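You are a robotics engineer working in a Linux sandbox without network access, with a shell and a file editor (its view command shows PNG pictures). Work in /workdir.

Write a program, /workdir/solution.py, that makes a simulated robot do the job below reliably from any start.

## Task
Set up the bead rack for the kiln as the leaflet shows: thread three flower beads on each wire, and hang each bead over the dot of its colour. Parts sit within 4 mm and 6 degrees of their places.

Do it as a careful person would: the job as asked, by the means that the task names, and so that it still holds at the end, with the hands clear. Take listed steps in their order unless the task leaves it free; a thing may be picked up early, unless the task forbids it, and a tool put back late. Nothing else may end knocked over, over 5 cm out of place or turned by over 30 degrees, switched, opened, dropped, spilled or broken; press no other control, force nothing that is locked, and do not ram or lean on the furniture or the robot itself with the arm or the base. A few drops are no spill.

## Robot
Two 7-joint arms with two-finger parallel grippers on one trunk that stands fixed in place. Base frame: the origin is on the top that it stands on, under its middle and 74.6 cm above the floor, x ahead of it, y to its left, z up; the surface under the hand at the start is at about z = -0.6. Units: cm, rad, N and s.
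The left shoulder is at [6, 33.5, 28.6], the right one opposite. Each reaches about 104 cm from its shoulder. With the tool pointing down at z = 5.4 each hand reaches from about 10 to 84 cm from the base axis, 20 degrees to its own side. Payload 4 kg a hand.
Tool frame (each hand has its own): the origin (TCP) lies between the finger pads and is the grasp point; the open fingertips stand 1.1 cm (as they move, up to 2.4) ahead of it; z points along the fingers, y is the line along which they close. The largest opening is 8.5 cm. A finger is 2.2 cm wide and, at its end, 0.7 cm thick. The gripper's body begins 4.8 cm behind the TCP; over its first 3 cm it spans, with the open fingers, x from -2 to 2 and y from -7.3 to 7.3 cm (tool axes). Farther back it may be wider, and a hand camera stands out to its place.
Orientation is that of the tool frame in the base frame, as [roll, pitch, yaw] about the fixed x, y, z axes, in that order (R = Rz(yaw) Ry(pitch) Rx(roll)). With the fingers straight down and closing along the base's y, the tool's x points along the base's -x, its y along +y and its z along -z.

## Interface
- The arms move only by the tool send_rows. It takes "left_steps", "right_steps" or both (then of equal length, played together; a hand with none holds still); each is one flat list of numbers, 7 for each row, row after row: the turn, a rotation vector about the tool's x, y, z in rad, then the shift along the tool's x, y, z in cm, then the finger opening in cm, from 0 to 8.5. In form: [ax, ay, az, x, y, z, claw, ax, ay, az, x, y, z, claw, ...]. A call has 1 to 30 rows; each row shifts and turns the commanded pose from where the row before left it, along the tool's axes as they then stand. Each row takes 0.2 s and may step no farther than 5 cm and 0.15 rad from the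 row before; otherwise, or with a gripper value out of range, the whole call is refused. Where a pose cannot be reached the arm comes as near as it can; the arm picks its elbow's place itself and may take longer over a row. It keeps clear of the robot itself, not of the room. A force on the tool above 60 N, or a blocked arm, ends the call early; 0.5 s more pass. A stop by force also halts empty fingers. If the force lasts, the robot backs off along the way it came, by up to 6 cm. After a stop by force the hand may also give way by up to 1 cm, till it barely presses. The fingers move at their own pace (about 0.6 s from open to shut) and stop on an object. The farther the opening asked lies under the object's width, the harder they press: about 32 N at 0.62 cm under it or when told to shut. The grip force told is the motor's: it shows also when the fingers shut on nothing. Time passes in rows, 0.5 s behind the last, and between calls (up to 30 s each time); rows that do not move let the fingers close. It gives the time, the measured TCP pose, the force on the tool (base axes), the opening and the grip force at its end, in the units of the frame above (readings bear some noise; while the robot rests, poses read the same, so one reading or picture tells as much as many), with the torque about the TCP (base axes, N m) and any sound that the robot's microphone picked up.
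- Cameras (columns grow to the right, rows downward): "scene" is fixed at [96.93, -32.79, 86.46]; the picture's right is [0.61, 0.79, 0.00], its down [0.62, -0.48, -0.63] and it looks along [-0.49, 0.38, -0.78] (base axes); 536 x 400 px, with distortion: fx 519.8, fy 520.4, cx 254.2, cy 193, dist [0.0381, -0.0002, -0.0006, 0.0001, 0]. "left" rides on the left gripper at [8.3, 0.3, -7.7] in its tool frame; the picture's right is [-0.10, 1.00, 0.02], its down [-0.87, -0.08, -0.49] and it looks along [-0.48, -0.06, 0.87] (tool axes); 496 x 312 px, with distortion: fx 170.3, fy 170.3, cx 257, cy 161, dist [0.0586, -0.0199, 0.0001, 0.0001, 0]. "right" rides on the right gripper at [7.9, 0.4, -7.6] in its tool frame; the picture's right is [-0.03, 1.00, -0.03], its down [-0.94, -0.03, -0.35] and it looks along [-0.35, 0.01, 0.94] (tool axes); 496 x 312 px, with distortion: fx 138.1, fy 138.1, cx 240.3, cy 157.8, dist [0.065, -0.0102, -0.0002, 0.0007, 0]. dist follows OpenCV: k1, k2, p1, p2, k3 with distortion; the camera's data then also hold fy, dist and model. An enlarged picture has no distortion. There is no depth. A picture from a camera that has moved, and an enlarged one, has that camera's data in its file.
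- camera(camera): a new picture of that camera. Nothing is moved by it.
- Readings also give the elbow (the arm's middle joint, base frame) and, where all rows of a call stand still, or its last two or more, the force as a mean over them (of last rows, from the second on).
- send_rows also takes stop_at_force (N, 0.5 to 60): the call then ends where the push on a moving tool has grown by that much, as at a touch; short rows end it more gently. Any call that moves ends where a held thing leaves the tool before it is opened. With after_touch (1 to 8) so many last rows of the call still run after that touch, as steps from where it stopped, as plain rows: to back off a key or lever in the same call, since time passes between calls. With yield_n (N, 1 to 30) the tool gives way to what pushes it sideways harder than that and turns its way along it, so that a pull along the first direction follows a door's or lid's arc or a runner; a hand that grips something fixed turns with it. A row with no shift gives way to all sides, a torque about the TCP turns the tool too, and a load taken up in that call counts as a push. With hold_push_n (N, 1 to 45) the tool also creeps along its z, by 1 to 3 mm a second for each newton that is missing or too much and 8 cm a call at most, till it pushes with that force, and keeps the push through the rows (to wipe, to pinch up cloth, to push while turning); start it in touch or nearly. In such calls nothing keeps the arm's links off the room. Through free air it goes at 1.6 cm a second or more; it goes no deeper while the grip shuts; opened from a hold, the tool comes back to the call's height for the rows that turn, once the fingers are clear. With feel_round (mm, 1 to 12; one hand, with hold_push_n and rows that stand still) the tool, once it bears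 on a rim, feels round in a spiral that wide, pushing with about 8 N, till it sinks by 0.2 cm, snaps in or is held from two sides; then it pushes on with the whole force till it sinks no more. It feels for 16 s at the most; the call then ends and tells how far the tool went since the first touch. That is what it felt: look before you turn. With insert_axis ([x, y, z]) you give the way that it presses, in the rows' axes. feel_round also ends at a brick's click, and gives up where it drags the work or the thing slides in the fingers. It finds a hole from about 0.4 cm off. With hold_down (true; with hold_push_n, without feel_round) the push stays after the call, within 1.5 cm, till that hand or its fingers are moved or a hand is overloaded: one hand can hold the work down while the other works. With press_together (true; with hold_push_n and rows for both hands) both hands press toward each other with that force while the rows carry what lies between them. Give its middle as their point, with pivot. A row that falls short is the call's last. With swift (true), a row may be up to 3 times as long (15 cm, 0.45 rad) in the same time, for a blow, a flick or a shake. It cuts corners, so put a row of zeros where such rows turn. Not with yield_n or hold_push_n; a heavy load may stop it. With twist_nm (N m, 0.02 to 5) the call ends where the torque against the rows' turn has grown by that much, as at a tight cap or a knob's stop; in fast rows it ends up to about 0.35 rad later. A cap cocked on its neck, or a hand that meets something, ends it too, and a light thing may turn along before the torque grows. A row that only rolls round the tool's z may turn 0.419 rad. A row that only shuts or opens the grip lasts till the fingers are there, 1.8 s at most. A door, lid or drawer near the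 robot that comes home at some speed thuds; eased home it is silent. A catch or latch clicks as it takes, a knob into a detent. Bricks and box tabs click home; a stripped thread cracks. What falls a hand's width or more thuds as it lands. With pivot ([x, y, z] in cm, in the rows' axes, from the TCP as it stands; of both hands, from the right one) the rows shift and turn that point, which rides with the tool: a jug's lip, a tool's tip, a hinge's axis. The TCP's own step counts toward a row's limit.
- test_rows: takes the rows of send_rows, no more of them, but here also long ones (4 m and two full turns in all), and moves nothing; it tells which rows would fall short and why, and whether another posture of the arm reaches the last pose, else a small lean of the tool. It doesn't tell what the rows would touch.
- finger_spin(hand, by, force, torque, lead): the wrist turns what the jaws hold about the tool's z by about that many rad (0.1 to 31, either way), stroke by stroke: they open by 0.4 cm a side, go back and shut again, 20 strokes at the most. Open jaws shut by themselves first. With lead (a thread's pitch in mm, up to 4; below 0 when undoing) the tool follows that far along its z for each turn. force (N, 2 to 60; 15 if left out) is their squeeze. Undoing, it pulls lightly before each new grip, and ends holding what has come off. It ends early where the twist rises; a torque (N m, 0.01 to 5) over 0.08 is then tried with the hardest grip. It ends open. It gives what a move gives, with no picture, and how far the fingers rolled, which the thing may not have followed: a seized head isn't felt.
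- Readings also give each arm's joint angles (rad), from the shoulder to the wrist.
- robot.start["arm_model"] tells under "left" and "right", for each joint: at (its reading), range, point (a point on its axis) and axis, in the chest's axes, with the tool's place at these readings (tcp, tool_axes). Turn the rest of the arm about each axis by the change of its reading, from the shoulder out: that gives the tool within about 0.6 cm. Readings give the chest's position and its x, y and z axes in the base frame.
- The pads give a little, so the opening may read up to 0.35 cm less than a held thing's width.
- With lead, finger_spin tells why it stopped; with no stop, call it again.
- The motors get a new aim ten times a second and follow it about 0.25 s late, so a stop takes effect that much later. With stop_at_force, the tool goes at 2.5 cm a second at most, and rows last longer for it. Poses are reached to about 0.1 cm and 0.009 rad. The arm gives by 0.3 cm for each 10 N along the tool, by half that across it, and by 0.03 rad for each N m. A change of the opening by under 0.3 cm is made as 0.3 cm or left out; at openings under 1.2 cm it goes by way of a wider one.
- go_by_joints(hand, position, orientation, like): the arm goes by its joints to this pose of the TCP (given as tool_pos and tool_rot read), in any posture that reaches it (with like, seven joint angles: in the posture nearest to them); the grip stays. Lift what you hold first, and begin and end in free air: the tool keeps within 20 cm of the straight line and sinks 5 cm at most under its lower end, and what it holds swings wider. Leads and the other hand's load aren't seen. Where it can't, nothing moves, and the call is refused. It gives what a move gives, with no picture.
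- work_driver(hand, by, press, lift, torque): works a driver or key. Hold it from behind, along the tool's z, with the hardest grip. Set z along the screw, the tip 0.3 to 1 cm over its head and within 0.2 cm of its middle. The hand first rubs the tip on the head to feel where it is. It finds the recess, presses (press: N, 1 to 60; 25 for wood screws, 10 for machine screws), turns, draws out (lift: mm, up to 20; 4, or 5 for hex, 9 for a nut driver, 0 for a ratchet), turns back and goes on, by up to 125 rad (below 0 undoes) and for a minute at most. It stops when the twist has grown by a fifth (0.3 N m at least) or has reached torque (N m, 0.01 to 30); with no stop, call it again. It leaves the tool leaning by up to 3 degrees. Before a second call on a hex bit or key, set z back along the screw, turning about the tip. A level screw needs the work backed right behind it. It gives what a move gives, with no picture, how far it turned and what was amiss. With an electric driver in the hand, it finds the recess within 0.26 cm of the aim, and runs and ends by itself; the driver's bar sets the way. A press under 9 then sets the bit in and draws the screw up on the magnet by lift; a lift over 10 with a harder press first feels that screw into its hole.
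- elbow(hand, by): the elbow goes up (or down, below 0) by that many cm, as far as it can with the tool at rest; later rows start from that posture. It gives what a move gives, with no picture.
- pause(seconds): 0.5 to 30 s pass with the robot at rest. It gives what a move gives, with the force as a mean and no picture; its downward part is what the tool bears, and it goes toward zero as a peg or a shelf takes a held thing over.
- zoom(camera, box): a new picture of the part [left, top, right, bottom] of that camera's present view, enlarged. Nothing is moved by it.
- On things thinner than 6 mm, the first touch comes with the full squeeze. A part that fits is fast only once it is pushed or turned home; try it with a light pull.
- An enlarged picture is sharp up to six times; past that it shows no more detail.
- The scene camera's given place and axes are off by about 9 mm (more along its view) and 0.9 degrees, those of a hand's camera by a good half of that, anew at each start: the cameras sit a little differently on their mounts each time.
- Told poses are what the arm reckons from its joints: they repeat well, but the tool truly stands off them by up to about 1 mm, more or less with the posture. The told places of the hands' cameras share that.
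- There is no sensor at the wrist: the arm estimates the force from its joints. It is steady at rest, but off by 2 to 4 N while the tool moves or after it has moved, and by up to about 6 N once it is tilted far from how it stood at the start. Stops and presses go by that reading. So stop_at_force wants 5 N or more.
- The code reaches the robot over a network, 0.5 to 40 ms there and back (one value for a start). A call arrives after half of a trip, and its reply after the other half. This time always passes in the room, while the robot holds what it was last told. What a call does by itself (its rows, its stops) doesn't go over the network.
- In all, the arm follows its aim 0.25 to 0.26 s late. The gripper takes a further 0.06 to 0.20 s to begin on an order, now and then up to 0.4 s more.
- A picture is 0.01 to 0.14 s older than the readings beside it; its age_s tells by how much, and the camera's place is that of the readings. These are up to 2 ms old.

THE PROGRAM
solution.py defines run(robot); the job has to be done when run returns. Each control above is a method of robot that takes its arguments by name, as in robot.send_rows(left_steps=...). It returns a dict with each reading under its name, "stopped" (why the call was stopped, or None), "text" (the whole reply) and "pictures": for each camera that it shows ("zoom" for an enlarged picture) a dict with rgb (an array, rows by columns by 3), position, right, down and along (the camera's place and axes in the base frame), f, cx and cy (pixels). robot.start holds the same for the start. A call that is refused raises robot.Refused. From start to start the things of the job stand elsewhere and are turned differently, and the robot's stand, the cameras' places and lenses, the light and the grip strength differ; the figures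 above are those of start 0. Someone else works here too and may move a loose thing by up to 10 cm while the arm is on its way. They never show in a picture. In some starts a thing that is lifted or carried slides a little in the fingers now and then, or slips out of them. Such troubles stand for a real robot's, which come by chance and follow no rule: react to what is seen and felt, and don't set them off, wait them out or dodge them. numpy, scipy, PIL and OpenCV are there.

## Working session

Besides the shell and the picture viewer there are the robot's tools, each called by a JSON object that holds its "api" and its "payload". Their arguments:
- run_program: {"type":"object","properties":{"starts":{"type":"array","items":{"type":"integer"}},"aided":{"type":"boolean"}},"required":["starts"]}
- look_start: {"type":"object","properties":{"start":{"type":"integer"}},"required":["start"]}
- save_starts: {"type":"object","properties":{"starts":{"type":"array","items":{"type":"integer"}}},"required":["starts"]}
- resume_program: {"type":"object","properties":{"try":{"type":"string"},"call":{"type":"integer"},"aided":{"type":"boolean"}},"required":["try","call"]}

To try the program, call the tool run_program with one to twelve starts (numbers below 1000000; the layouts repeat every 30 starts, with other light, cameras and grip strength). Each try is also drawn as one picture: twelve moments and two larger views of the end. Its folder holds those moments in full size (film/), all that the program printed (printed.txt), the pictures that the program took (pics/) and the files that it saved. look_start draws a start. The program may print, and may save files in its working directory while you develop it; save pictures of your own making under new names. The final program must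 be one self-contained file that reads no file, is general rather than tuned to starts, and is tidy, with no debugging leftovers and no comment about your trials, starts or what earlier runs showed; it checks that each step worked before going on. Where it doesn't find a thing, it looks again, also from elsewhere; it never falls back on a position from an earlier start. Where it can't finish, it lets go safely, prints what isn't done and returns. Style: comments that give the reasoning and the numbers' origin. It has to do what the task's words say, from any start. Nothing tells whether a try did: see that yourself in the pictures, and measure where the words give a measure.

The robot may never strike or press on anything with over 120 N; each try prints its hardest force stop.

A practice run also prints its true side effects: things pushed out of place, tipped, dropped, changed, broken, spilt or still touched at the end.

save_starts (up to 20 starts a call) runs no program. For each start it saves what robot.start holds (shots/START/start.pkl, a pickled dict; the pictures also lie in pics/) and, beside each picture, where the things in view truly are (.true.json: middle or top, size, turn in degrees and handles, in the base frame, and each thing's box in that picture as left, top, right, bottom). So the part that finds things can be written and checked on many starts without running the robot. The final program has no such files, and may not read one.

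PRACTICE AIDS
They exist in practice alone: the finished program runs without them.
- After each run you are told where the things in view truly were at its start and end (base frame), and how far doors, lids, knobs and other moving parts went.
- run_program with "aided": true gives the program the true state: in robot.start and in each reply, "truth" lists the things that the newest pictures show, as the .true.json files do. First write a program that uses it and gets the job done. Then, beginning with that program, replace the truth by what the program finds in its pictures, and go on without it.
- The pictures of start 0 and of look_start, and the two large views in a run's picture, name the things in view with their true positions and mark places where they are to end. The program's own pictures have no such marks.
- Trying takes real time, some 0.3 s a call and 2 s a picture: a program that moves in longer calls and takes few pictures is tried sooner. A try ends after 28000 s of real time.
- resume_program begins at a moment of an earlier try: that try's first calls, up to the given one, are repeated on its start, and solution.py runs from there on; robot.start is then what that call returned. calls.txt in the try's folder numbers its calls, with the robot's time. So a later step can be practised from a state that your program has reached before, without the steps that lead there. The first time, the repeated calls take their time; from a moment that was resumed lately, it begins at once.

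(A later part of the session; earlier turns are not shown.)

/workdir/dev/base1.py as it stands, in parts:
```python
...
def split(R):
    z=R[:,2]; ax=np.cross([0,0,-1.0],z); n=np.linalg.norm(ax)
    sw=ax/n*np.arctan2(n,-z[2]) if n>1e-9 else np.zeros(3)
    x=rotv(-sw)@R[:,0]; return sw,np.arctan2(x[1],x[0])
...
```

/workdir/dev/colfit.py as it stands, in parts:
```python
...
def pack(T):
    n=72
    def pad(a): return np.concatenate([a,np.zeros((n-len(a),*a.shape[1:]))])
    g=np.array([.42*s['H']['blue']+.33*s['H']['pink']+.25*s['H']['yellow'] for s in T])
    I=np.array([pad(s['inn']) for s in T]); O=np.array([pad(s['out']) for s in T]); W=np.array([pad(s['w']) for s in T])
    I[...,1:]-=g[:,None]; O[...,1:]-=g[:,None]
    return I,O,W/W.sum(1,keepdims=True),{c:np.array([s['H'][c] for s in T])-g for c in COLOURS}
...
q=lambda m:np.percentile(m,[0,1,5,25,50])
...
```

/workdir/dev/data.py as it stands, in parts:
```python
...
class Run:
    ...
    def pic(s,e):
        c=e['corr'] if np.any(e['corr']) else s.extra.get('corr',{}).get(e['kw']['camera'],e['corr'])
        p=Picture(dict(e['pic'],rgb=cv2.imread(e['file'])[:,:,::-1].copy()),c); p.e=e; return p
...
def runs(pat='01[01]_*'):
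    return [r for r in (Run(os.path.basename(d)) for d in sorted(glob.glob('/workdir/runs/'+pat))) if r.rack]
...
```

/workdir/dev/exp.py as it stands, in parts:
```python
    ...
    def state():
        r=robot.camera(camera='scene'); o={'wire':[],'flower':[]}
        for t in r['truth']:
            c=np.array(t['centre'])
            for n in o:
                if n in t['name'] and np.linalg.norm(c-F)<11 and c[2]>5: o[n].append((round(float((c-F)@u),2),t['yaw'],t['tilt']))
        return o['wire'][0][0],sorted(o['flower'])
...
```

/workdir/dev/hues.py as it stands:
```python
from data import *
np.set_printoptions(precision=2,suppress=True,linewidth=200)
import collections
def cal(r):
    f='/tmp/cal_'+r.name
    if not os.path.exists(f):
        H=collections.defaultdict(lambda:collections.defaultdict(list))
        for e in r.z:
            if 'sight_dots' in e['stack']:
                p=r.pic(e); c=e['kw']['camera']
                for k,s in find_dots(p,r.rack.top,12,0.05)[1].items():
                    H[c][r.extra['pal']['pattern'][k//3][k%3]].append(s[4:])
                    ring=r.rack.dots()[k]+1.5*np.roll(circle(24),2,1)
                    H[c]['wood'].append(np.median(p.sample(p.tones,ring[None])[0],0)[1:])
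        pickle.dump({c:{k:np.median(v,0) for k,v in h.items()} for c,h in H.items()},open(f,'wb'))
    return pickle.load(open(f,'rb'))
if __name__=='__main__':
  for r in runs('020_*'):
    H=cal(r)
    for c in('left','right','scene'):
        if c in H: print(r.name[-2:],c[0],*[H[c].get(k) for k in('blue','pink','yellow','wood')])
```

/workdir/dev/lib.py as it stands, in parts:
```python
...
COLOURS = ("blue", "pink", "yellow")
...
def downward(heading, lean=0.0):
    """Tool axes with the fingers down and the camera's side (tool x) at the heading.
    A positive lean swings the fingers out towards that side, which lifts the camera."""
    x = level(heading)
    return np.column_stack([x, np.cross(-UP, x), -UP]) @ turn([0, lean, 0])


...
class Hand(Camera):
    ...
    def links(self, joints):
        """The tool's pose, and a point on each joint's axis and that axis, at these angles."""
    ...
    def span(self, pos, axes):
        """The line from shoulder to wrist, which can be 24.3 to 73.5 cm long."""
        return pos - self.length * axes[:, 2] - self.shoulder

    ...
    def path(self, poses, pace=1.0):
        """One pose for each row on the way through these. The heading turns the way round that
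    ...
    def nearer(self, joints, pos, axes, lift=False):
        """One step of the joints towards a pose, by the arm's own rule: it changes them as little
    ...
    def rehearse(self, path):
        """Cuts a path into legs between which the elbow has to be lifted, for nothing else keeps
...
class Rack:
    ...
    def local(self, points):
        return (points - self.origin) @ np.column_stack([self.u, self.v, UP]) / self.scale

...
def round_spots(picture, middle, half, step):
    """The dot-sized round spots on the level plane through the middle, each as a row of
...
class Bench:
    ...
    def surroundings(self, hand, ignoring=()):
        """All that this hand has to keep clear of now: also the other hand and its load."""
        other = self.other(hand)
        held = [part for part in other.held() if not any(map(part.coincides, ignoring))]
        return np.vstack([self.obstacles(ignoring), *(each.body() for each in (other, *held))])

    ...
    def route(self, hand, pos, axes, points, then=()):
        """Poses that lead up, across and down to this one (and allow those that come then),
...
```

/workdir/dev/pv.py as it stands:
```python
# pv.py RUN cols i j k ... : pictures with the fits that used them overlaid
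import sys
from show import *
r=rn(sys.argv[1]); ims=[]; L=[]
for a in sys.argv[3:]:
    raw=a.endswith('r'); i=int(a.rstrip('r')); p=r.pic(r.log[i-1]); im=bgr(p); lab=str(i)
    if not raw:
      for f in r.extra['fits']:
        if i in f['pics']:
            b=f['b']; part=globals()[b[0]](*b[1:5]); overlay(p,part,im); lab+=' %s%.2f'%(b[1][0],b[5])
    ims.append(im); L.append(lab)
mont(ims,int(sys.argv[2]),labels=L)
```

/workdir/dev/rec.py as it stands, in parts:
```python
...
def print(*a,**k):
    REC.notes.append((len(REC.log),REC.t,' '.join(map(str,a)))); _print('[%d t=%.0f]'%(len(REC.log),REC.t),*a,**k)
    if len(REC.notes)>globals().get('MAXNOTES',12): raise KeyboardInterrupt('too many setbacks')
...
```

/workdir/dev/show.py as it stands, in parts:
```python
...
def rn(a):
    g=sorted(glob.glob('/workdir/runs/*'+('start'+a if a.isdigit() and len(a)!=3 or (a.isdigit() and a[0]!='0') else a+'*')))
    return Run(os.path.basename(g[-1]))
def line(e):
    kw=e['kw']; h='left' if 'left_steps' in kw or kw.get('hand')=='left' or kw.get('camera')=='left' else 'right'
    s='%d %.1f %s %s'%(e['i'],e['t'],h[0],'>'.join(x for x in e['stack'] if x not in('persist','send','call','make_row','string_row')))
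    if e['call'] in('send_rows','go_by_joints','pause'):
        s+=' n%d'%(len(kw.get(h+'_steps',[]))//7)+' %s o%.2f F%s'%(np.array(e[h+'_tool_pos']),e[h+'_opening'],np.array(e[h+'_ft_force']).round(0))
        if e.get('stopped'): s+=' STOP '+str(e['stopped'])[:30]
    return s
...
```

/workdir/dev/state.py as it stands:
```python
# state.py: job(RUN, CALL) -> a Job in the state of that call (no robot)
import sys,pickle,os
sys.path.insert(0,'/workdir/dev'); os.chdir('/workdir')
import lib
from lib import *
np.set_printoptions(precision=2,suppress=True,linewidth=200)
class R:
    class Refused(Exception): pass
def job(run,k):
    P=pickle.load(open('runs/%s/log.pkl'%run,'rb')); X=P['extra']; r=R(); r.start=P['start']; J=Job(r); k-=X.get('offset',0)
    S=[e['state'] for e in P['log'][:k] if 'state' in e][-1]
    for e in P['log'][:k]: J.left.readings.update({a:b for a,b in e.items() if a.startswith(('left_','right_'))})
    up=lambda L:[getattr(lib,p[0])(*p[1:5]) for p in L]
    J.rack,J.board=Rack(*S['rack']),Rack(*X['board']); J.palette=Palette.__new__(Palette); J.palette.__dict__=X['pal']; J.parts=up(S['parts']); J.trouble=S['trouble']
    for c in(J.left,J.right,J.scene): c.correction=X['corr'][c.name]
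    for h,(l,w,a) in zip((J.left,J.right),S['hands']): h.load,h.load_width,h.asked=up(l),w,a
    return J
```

```bash
cd /workdir/dev && cat > colfit2.py <<'EOF'
exec(open('colfit.py').read().split("for c,a in")[0])
DIR=dict(yellow=(-.88,.48),pink=(.83,-.56),blue=(-1,-.07))
def new(P,c,thr,w,k,l0):
    I,O,W,D=P; d=np.array(DIR[c])
    L=lambda T: k*np.maximum(T[...,0]-l0,0)*(1+np.tanh((T[...,1:]@d/(D[c]@d)[:,None]-thr)/w))/2
    return (np.tanh(2*(L(I)-L(O)))*W).sum(1)
for c in COLOURS:
    T=[s for s in S if s['col']==c and s['w'].sum()>10]; N=[s for s in S if s['col']!=c]; P,PN=pack(T),pack(N)
    for thr,w,k,l0 in((.45,.2,1,3),(.45,.2,1,2),(.45,.3,1,2.5),(.55,.3,1,2.5),(.55,.2,1,2.5),(.4,.2,1,2.5),(.5,.25,1,2.5)):
        print(c,thr,w,k,l0,q(new(P,c,thr,w,k,l0)),'others',np.percentile(new(PN,c,thr,w,k,l0),[50,95,100]))
    m=new(P,c,.5,.25,1,2.5); print([(T[i]['run'][-2:],T[i]['i'],T[i]['step'],round(float(m[i]),2)) for i in np.argsort(m)[:8]])
EOF
python3 colfit2.py
```

```text
blue 0.45 0.2 1 3 [0.69 0.77 0.86 0.93 0.95] others [-0.    0.    0.02]
blue 0.45 0.2 1 2 [0.71 0.8  0.92 0.95 0.97] others [-0.    0.    0.03]
blue 0.45 0.3 1 2.5 [0.71 0.81 0.9  0.95 0.97] others [-0.02  0.01  0.13]
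blue 0.55 0.3 1 2.5 [0.68 0.78 0.88 0.93 0.95] others [-0.01  0.    0.07]
blue 0.55 0.2 1 2.5 [0.67 0.76 0.86 0.93 0.95] others [-0.    0.    0.01]
blue 0.4 0.2 1 2.5 [0.72 0.81 0.9  0.95 0.97] others [-0.01  0.    0.05]
blue 0.5 0.25 1 2.5 [0.69 0.79 0.89 0.94 0.96] others [-0.01  0.    0.05]
[('60', 746, 'beads_on', 0.69), ('65', 139, 'settled', 0.77), ('65', 139, 'inspect', 0.77), ('15', 160, 'inspect', 0.77), ('15', 160, 'settled', 0.78), ('65', 142, 'inspect', 0.78), ('15', 163, 'inspect', 0.78), ('68', 430, 'beads_on', 0.78)]
pink 0.45 0.2 1 3 [0.45 0.77 0.86 0.95 0.97] others [-0.    0.07  0.36]
pink 0.45 0.2 1 2 [0.46 0.78 0.89 0.96 0.98] others [-0.01  0.11  0.51]
pink 0.45 0.3 1 2.5 [0.48 0.77 0.87 0.95 0.98] others [-0.03  0.26  0.67]
pink 0.55 0.3 1 2.5 [0.42 0.7  0.85 0.94 0.97] others [-0.01  0.15  0.44]
pink 0.55 0.2 1 2.5 [0.36 0.7  0.85 0.95 0.97] others [-0.    0.04  0.19]
pink 0.4 0.2 1 2.5 [0.5  0.8  0.89 0.96 0.98] others [-0.01  0.15  0.62]
pink 0.5 0.25 1 2.5 [0.43 0.73 0.87 0.95 0.97] others [-0.01  0.12  0.44]
[('68', 427, 'beads_on', 0.43), ('60', 485, 'beads_on', 0.62), ('60', 491, 'beads_on', 0.63), ('60', 509, 'beads_on', 0.64), ('60', 503, 'beads_on', 0.64), ('74', 124, 'inspect', 0.65), ('74', 516, 'take', 0.69), ('60', 746, 'beads_on', 0.69)]
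yellow 0.45 0.2 1 3 [0.04 0.74 0.85 0.95 0.97] others [-0.04  0.32  0.71]
yellow 0.45 0.2 1 2 [0.06 0.82 0.88 0.96 0.98] others [-0.06  0.45  0.84]
yellow 0.45 0.3 1 2.5 [0.11 0.78 0.86 0.95 0.98] others [-0.12  0.53  0.84]
yellow 0.55 0.3 1 2.5 [0.06 0.76 0.84 0.94 0.97] others [-0.07  0.35  0.68]
yellow 0.55 0.2 1 2.5 [0.02 0.78 0.86 0.95 0.97] others [-0.02  0.17  0.49]
yellow 0.4 0.2 1 2.5 [0.08 0.79 0.86 0.96 0.98] others [-0.07  0.53  0.87]
yellow 0.5 0.25 1 2.5 [0.06 0.79 0.87 0.95 0.98] others [-0.06  0.37  0.73]
[('60', 856, 'inspect', 0.06), ('60', 859, 'inspect', 0.09), ('60', 862, 'inspect', 0.1), ('68', 430, 'beads_on', 0.52), ('60', 509, 'beads_on', 0.71), ('65', 209, 'inspect', 0.71), ('60', 488, 'beads_on', 0.74), ('65', 410, 'take', 0.75)]
```

```bash
cd /workdir/dev && cat > colfit3.py <<'EOF'
exec(open('colfit2.py').read().split("for c in COLOURS:\n")[0])
for c,ds in(('yellow',[(-1.8,1),(-1.6,1),(-1.4,1),(-1.2,1)]),('pink',[(1,-.5),(1,-.67),(1,-.8),(1,-1)]),('blue',[(-1,0),(-1,-.2),(-1,-.5)])):
    T=[s for s in S if s['col']==c and s['w'].sum()>10 and not(s['run'][-2:]=='60' and 850<s['i']<870)]; N=[s for s in S if s['col']!=c]; P,PN=pack(T),pack(N)
    for d in ds:
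      DIR[c]=d
      for thr in(.4,.5):
        print(c,d,thr,q(new(P,c,thr,.2,1,2)),'others',np.percentile(new(PN,c,thr,.2,1,2),[50,95,100]))
EOF
python3 colfit3.py; cd ..; python3 dev/pv.py 68 3 427 427r 430r 636 642 389
```

```text
yellow (-1.8, 1) 0.4 [0.53 0.82 0.88 0.96 0.98] others [-0.11  0.52  0.88]
yellow (-1.8, 1) 0.5 [0.54 0.82 0.88 0.96 0.98] others [-0.05  0.25  0.65]
yellow (-1.6, 1) 0.4 [0.53 0.83 0.87 0.96 0.98] others [-0.19  0.12  0.44]
yellow (-1.6, 1) 0.5 [0.55 0.82 0.88 0.96 0.98] others [-0.08  0.05  0.2 ]
yellow (-1.4, 1) 0.4 [0.53 0.82 0.87 0.96 0.98] others [-0.26 -0.04  0.1 ]
yellow (-1.4, 1) 0.5 [0.56 0.81 0.87 0.96 0.98] others [-0.11 -0.02  0.05]
yellow (-1.2, 1) 0.4 [0.54 0.81 0.87 0.96 0.98] others [-0.32 -0.09  0.  ]
yellow (-1.2, 1) 0.5 [0.58 0.8  0.86 0.95 0.98] others [-0.14 -0.03  0.  ]
pink (1, -0.5) 0.4 [0.51 0.81 0.88 0.96 0.98] others [-0.04 -0.    0.04]
pink (1, -0.5) 0.5 [0.44 0.71 0.87 0.96 0.98] others [-0.02 -0.    0.02]
pink (1, -0.67) 0.4 [0.5  0.81 0.89 0.96 0.98] others [-0.01  0.17  0.67]
pink (1, -0.67) 0.5 [0.42 0.72 0.87 0.96 0.98] others [-0.    0.07  0.33]
pink (1, -0.8) 0.4 [0.49 0.8  0.89 0.96 0.98] others [-0.    0.67  0.99]
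pink (1, -0.8) 0.5 [0.4  0.73 0.88 0.95 0.97] others [-0.    0.36  0.9 ]
pink (1, -1) 0.4 [0.46 0.74 0.87 0.95 0.97] others [-0.    0.98  1.  ]
pink (1, -1) 0.5 [0.36 0.72 0.85 0.94 0.96] others [-0.    0.93  1.  ]
blue (-1, 0) 0.4 [0.73 0.82 0.92 0.96 0.97] others [-0.    0.01  0.13]
blue (-1, 0) 0.5 [0.7  0.79 0.9  0.95 0.97] others [-0.    0.    0.05]
blue (-1, -0.2) 0.4 [0.73 0.82 0.92 0.96 0.97] others [-0.01 -0.    0.02]
blue (-1, -0.2) 0.5 [0.7  0.78 0.9  0.95 0.96] others [-0.   -0.    0.01]
blue (-1, -0.5) 0.4 [0.72 0.81 0.92 0.96 0.97] others [-0.01 -0.    0.02]
blue (-1, -0.5) 0.5 [0.68 0.79 0.89 0.95 0.96] others [-0.   -0.    0.01]
```

View /workdir/dev/v.png

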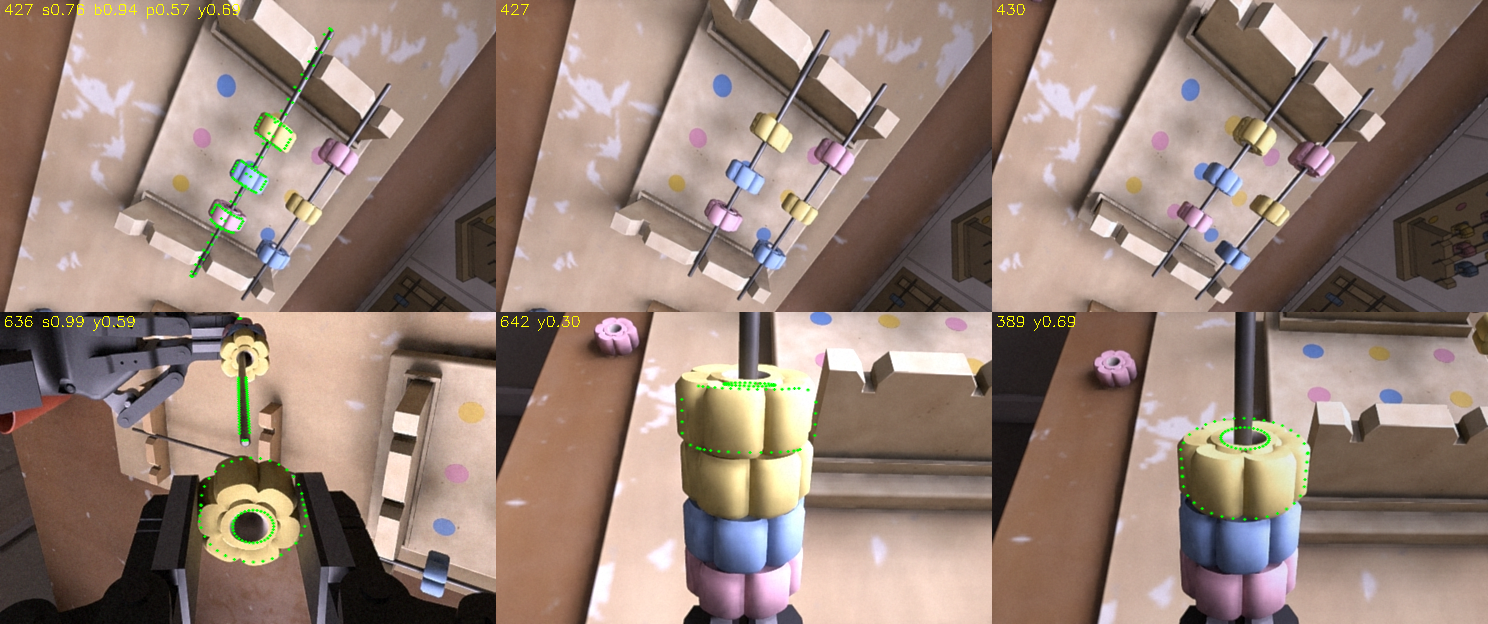

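```bash
cd /workdir && python3 dev/show.py 67 300 436 | grep -v "look>look\|sweeps>look$" | cut -c1-140 | awk 'NR<14 || /\*\*\*/ || (NR>44&&NR<56) || NR>88'; python3 dev/pv.py 67 3 294 302 308; python3 dev/show.py 66 190 203 | cut -c1-150; python3 dev/show.py 65 312 324 | cut -c1-150
```

```text
020_start67 rack (array([41.06, -0.58,  0.37]), np.float64(0.766), np.float64(0.976))
300 325.6 r take_bead>take>grip n1 [ 29.6  -16.86   2.98] o2.77 F[ 1. -1.  1.]
302 329.1 r thread>go>follow n15 [55.45 -2.38 26.57] o2.77 F[-0. -2. -1.]
303 329.1 r thread>look
      fit Tip steel [58.7   4.58 13.22] -> [58.74  4.68 12.92] ax [-0.21 -0.45  0.87] m0.98 [303]
      fit Bead yellow [55.9  -1.54 24.9 ] -> [55.74 -1.52 24.87] ax [-0.2  -0.45  0.87] m0.81 [303]
304 329.9 r thread>settle>follow n1 [56.03 -1.24 24.48] o2.77 F[-0. -2.  0.]
305 333.4 r thread>feel n15 [57.19  1.3  19.48] o2.77 F[-1. -2.  2.]
306 334.3 r thread>grip n1 [57.19  1.29 19.48] o4.03 F[-0. -2.  2.]
307 335.2 r thread>move_by>follow n2 [55.5  -2.28 26.42] o4.03 F[-0. -2. -1.]
308 335.2 l thread>expect_bead>look
      fit Bead yellow [58.7   4.61 13.13] -> [58.49  4.6  13.07] ax [-0.18 -0.38  0.91] m0.58 [308]
  *** Setback: the bead is not on the wire.
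  *** Setback: the right hand did not get there (stopped in row 3 (right hand): the arm was blocked; the commanded pose is now the measured 
388 396.4 r search>inspect>look>go>follow n17 [58.68  4.85 26.93] o4.03 F[ 0. -1.  0.]
392 398.0 r search>inspect>look>go>follow n5 [64.52 -2.36 19.82] o4.03 F[-0. -0. -0.]
      fit Bead yellow [57.74 12.54  0.76] -> [58.21 13.9   2.09] ax [-0.59  0.58  0.55] m0.28 [389, 393]
395 400.9 r search>inspect>look>go>follow n11 [50.6   5.29 19.91] o4.03 F[ 0. -0.  1.]
398 403.2 r search>inspect>look>go>follow n8 [53.29 -2.06 19.87] o4.03 F[ 0. -1. -1.]
      fit Bead yellow [57.58  8.92  0.76] -> [58.86  7.32 -0.67] ax [ 0.73 -0.56  0.39] m0.28 [396, 399]
401 404.9 r search>sweeps>look>go>follow n5 [50.41 -7.32 26.89] o4.03 F[ 1. -1. -0.]
404 407.5 r search>sweeps>look>go>follow n9 [48.1   9.92 26.85] o4.03 F[-0. -2. -0.]
407 409.3 r search>sweeps>look>go>follow n5 [36.57  6.41 26.93] o4.03 F[ 0. -1.  0.]
410 412.3 r search>sweeps>look>go>follow n10 [71.75  3.1  26.61] o4.03 F[-0. -1.  0.]
413 415.4 r search>sweeps>look>go>follow n12 [ 36.13 -22.39  26.91] o4.03 F[ 1. -1.  0.]
  *** Setback: the right hand did not get there (stopped in row 5 (right hand): the arm was blocked (upper arm on something outside); the co
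  *** Setback: the right hand did not get there (fell short).
020_start66 rack (array([43.94, -0.81,  0.93]), np.float64(2.385), np.float64(0.966))
190 175.5 r search>sweeps>look>look
192 177.6 r search>inspect>look>go>follow n6 [69.79 -4.2  14.51] o2.48 F[-2. -0.  0.]
193 177.6 r search>inspect>look>look
195 179.2 r search>inspect>look>go>follow n5 [68.12  2.94 14.4 ] o2.48 F[ 0. -1.  0.]
196 179.2 r search>inspect>look>look
      fit Bead blue [76.59 -5.38  1.32] -> [76.76 -5.    0.57] ax [-0.02 -0.01  1.  ] m0.96 [193, 196]
      fit Bead blue [76.76 -5.    0.45] -> [76.78 -5.01  0.45] ax [0. 0. 1.] m0.97 [193, 196]
197 182.2 r take_wire>take>approach>go>park>follow n4 [67.94  2.79 25.69] o2.48 F[-1. -2. -2.]
  *** Setback: the right hand could not reach.
198 183.5 r recover>move_by>follow n1 [67.55  2.97 26.8 ] o2.48 F[-1. -1. -1.]
200 187.5 r take_wire>take>approach>go>park>follow n13 [ 43.96 -39.98  30.95] o2.48 F[0. 1. 1.]
202 191.4 l take_wire>take>approach>go>follow n12 [20.3  16.33  7.84] o1.48 F[-1.  1.  0.]
203 191.4 l take_wire>take>look
      fit Wire steel [22.37 14.46  2.62] -> [22.19 14.45  2.62] ax [ 0.73 -0.69  0.  ] m0.90 [203]
020_start65 rack (array([44.35, -4.24,  0.3 ]), np.float64(2.329), np.float64(0.943))
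313 290.2 l hang_wire>go>follow
314 294.2 l hang_wire>go>follow n15 [38.97 -5.47 12.46] o0.36 F[ 1.  0. -1.]
315 294.2 l hang_wire>check_foot>look
316 294.2 l hang_wire>check_foot>look
317 294.2 r hang_wire>check_foot>look
  *** Setback: the foot has been moved.
319 295.6 l hang_wire>go>follow n3 [39.33 -6.63 12.36] o0.36 F[ 1.  0. -0.]
320 295.6 l hang_wire>check_foot>look
321 296.3 l hang_wire>settle>follow n1 [38.99 -5.41 10.45] o0.36 F[ 0. -0. -1.]
322 298.1 l hang_wire>feel n6 [39.03 -5.39  8.86] o0.36 F[ 1.  1. -1.]
323 299.5 l hang_wire>release>grip n1 [39.03 -5.38  8.86] o1.41 F[ 1.  0. -1.]
324 300.2 l hang_wire>release>move_by>follow n1 [38.97 -5.45 12.48] o1.41 F[ 0. -0. -2.]Traceback (most recent call last):
  File "/workdir/dev/pv.py", line 6, in <module>
    raw=a.endswith('r'); i=int(a.rstrip('r')); p=r.pic(r.log[i-1]); im=bgr(p); lab=str(i)
                                                 ~~~~~^^^^^^^^^^^^
  File "/workdir/dev/data.py", line 13, in pic
    c=e['corr'] if np.any(e['corr']) else s.extra.get('corr',{}).get(e['kw']['camera'],e['corr'])
                          ~^^^^^^^^
KeyError: 'corr'
```

View /workdir/dev/v.png

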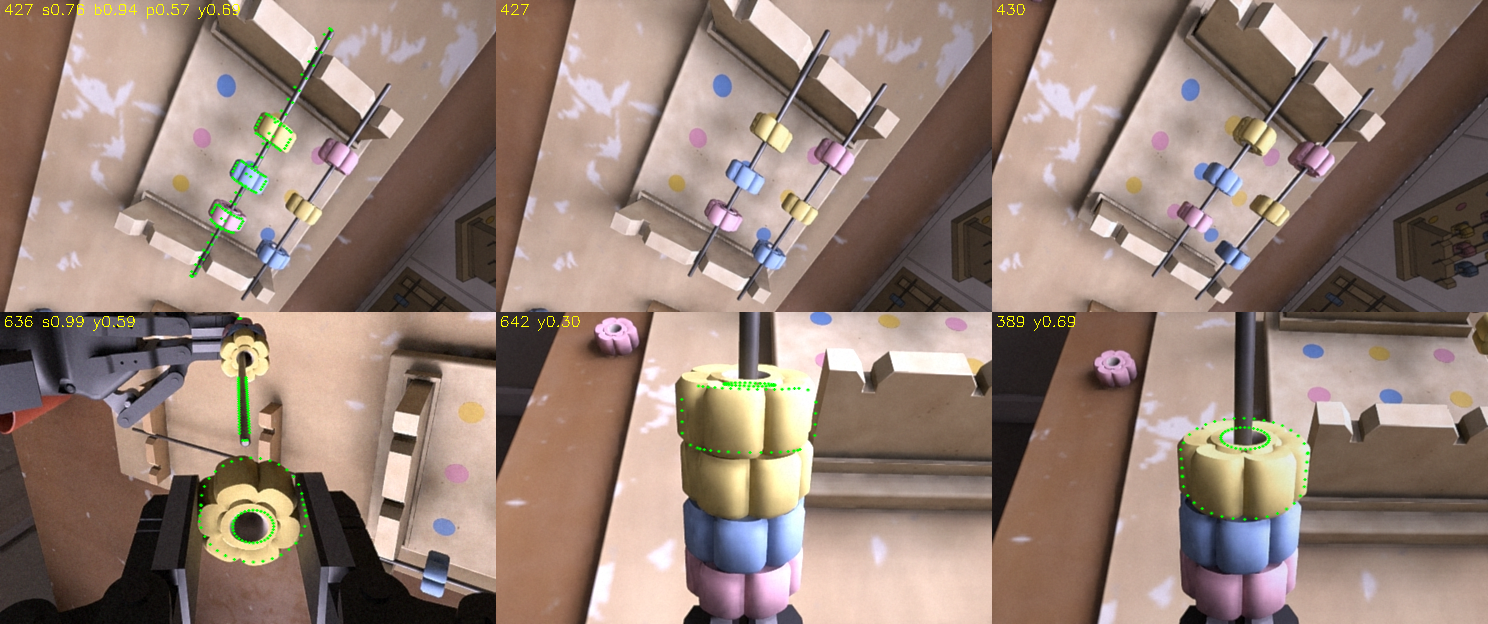

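View /workdir/runs/020_start67/film.png

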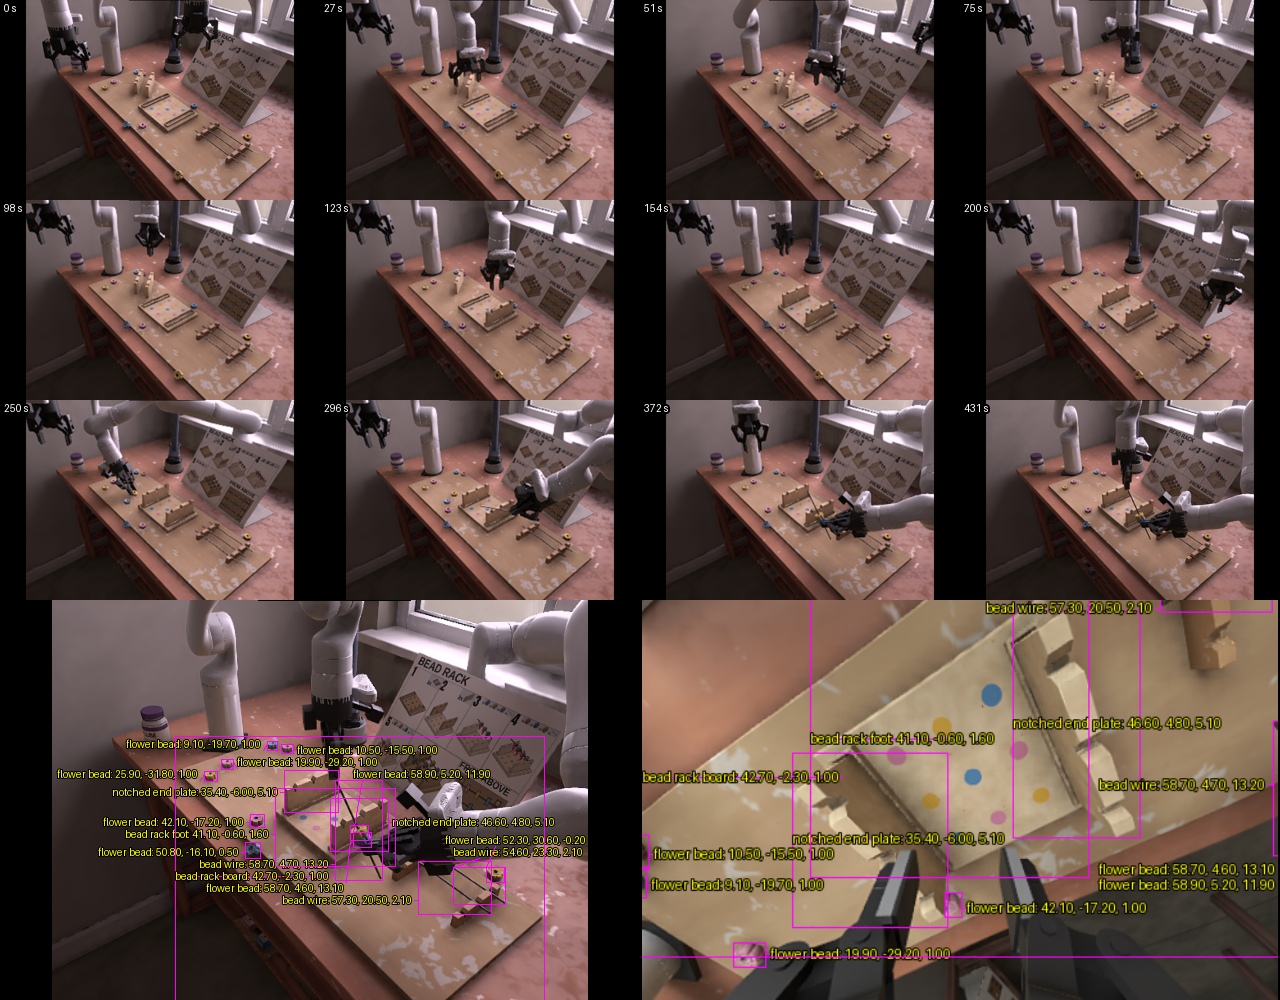

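```bash
cd /workdir; python3 - <<'EOF'
import sys,time; sys.path.insert(0,'/workdir/dev')
from state import *
from show import rn,line
r=rn('67')
for a,b in((364,374),(422,435)):
  for e in r.log[a:b]:
    if e['call'] in('send_rows','elbow'):
        J=job('020_start67',e['i']); h=J.right; pts=h.links(h.joints)[2]
        print(line(e)[:100],h.joints,'elbow',pts[3],J.board.local(pts[3])[:2],'wrist',pts[5])
EOF
```

```text
366 380.7 r search>sweeps>look>go>follow n7 [ 19.9  -29.98  26.96] o4.03 F[ 1. -0.  1.] [ 0.61 -0.41  0.24  2.27  0.1   1.26 -0.17] elbow [ -7.18 -42.83  67.31] [-65.63  -3.05] wrist [ 19.97 -30.05  57.93]
372 382.6 r search>sweeps>look>go>follow n3 [ 16.33 -28.78  26.7 ] o4.03 F[ 2. -0.  0.] STOP stopped [ 0.71 -0.47  0.15  2.31  0.08  1.31 -0.1 ] elbow [ -7.92 -45.66  66.22] [-68.19  -1.48] wrist [ 16.77 -28.2   57.62]
373 383.3 r recover>move_by>follow n1 [ 16.46 -28.61  30.02] o4.03 F[ 1. -1.  0.] [ 0.7  -0.47  0.13  2.2   0.07  1.44 -0.1 ] elbow [ -8.06 -45.69  66.15] [-68.31  -1.57] wrist [ 17.22 -27.74  60.95]
428 426.2 r search>sweeps>look>go>follow n6 [ 15.37 -28.4   26.74] o4.03 F[-0. -1.  0.] STOP stopped [ 0.52 -0.47  0.02  2.31  0.02  1.33  0.05] elbow [-10.39 -43.05  66.01] [-68.16  -5.17] wrist [ 15.84 -27.83  57.71]
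429 426.9 r recover>move_by>follow n1 [ 15.47 -28.28  30.04] o4.03 F[ 0. -2. -1.] [ 0.52 -0.48  0.02  2.21  0.02  1.45  0.05] elbow [-10.42 -43.07  65.99] [-68.2   -5.18] wrist [ 16.36 -27.41  60.94]
435 431.0 r search>inspect>look>go>follow n11 [39.93 -1.48 14.9 ] o4.03 F[-1. -3. -1.] [ 0.65  0.53 -0.13  1.71  0.08  0.89  0.99] elbow [ 23.03 -20.64  65.03] [-27.56   2.01] wrist [39.56 -2.03 45.83]
```

```bash
cd /workdir
python3 - <<'EOF'
import sys,time,collections; sys.path.insert(0,'/workdir/dev')
from state import *
from show import rn,line
from data import runs
J=job('020_start66',196); h=J.right
pos, axes = np.r_[h.shoulder[:2] + [38, 7 * h.side], 31], downward(0)
def cf(path):
    legs,f=h.rehearse(path); print('rehearse',f,[len(l) for l in legs]); return False
h.can_follow=cf; print(h.joints,h.pos,h.axes[:,2]); J.route(h,pos,axes,J.surroundings(h))
C=collections.Counter()
for r in runs('020_*'):
    o=[]
    for e in r.z:
        if 'check_foot' in e['stack'] and 'check_foot' not in r.log[e['i']-2]['stack']:
            top,dots=r.rack.top,r.rack.dots()@[1,1j,0]
            seen=round_spots(r.pic(e),top,10,.06)[:,:2]@[1,1j]; d,s=np.nonzero(np.abs(dots[:,None]-seen)<1.5)
            o.append('%d/%d %.2f'%(len(d),len(seen),np.median(np.abs(dots[d]-seen[s])) if len(d) else -1))
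    print(r.name[-2:],' | '.join(o))
r=rn('65'); print([(e['i'],e['kw']['camera']) for e in r.z[:4]])
EOF

```

```text
[ 0.74  1.13  0.21  0.56  0.21  1.4  -1.44] [68.12  2.94 14.4 ] [ 0.28 -0.27 -0.92]
rehearse False [17]
60 9/9 0.07 | 8/8 0.03 | 6/6 0.02 | 5/5 0.05
61 9/9 0.10 | 9/9 0.04 | 6/6 0.04 | 5/5 0.04 | 5/5 0.04
65 9/9 0.15 | 8/8 0.08 | 6/6 0.03 | 7/7 0.02 | 5/5 0.01 | 4/4 0.01 | 5/5 0.02
66 8/8 0.05 | 8/8 0.03 | 6/6 0.07 | 4/4 0.07 | 4/4 0.08
67 8/8 0.07 | 8/8 0.05
68 8/8 0.03 | 8/8 0.05 | 6/6 0.02 | 4/4 0.05 | 4/4 0.05
70 9/9 0.06 | 9/9 0.08 | 6/6 0.05 | 5/5 0.06 | 5/5 0.06
71 9/9 0.06 | 8/8 0.07 | 6/6 0.04 | 4/4 0.02 | 3/3 0.07
72 9/9 0.07 | 8/8 0.04 | 6/6 0.12 | 4/4 0.09 | 5/5 0.03
73 9/9 0.02 | 9/9 0.03 | 6/6 0.07 | 4/4 0.04 | 5/5 0.06
74 9/9 0.09 | 9/9 0.03 | 6/6 0.06 | 4/4 0.03
77 9/9 0.05 | 9/9 0.05 | 6/6 0.12 | 4/4 0.08 | 5/5 0.12
[(1, 'scene'), (7, 'scene'), (10, 'left'), (13, 'left')]
```

```bash
cd /workdir && python3 - <<'EOF'
import sys,time,collections; sys.path.insert(0,'/workdir/dev')
from state import *
from show import rn,line
J=job('020_start66',196); h=J.right
pos, axes = np.r_[h.shoulder[:2] + [38, 7 * h.side], 31], downward(0)
def cf(path):
    q=h.joints
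    for p in path:
        for _ in range(2): q,pts,sw=h.nearer(q,*p)
        print(p[0],q,pts[3],'%.1f'%np.linalg.norm(h.span(*p)))
    return False
h.can_follow=cf; J.route(h,pos,axes,J.surroundings(h)); print(h.model['range'].T)
print([ (p.name,p.centre) for p in J.parts if p.centre[2]>6])
EOF
python3 dev/pv.py 65 2 1r 7r
```

```text
[68.12  2.94 18.32] [ 0.73  1.12  0.21  0.46  0.21  1.51 -1.4 ] [34.39 -8.19 47.23] 71.7
[68.12  2.94 22.24] [ 0.72  1.13  0.21  0.3   0.2   1.65 -1.36] [34.78 -8.44 46.96] 72.8
[68.12  2.94 26.16] [ 0.67  1.3   0.22 -0.23  0.19  1.99 -1.28] [36.19 -8.45 44.56] 74.1
[68.12  2.94 30.08] [ 0.67  1.27  0.22 -0.23  0.19  2.02 -1.27] [35.86 -8.72 45.54] 75.5
[68.12  2.94 34.  ] [ 0.67  1.25  0.22 -0.23  0.19  2.04 -1.25] [35.5  -8.98 46.52] 77.2
[65.93 -0.96 34.  ] [ 0.66  1.05  0.21  0.08  0.18  1.92 -1.17] [ 36.83 -10.76  46.58] 73.8
[63.73 -4.87 34.  ] [ 0.66  0.78  0.18  0.64  0.18  1.63 -1.13] [ 32.36 -12.35  54.04] 70.6
[61.54 -8.77 34.  ] [ 0.61  0.67  0.16  0.83  0.18  1.55 -1.04] [ 27.32 -18.41  61.77] 67.5
[ 59.34 -12.67  34.  ] [ 0.56  0.57  0.13  1.    0.17  1.48 -0.93] [ 25.16 -21.56  64.24] 64.7
[ 57.15 -16.58  34.  ] [ 0.48  0.48  0.11  1.15  0.15  1.43 -0.81] [ 23.13 -24.46  66.03] 62.1
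[ 54.95 -20.48  34.  ] [ 0.4   0.4   0.09  1.26  0.13  1.4  -0.68] [ 21.08 -27.05  67.39] 59.8
[ 52.76 -24.39  34.  ] [ 0.31  0.33  0.08  1.36  0.1   1.38 -0.53] [ 19.05 -29.25  68.39] 57.7
[ 50.57 -28.29  34.  ] [ 0.22  0.28  0.08  1.43  0.06  1.37 -0.36] [ 17.12 -31.02  69.1 ] 56.0
[ 48.37 -32.19  34.  ] [ 0.12  0.23  0.09  1.49  0.03  1.37 -0.18] [ 15.41 -32.35  69.57] 54.6
[ 46.18 -36.1   34.  ] [0.03 0.2  0.11 1.53 0.   1.39 0.01] [ 14.06 -33.32  69.86] 53.6
[ 43.98 -40.    34.  ] [-0.07  0.18  0.14  1.55 -0.03  1.41  0.21] [ 13.19 -34.06  70.01] 53.1
[ 43.98 -40.    31.  ] [-0.07  0.19  0.14  1.63 -0.03  1.32  0.22] [ 13.97 -34.13  69.87] 51.1
[[-3.05 -2.2  -3.05  0.03 -3.05 -2.04 -3.05]
 [ 3.05  2.2   3.05  2.53  3.05  2.04  3.05]]
[]
```

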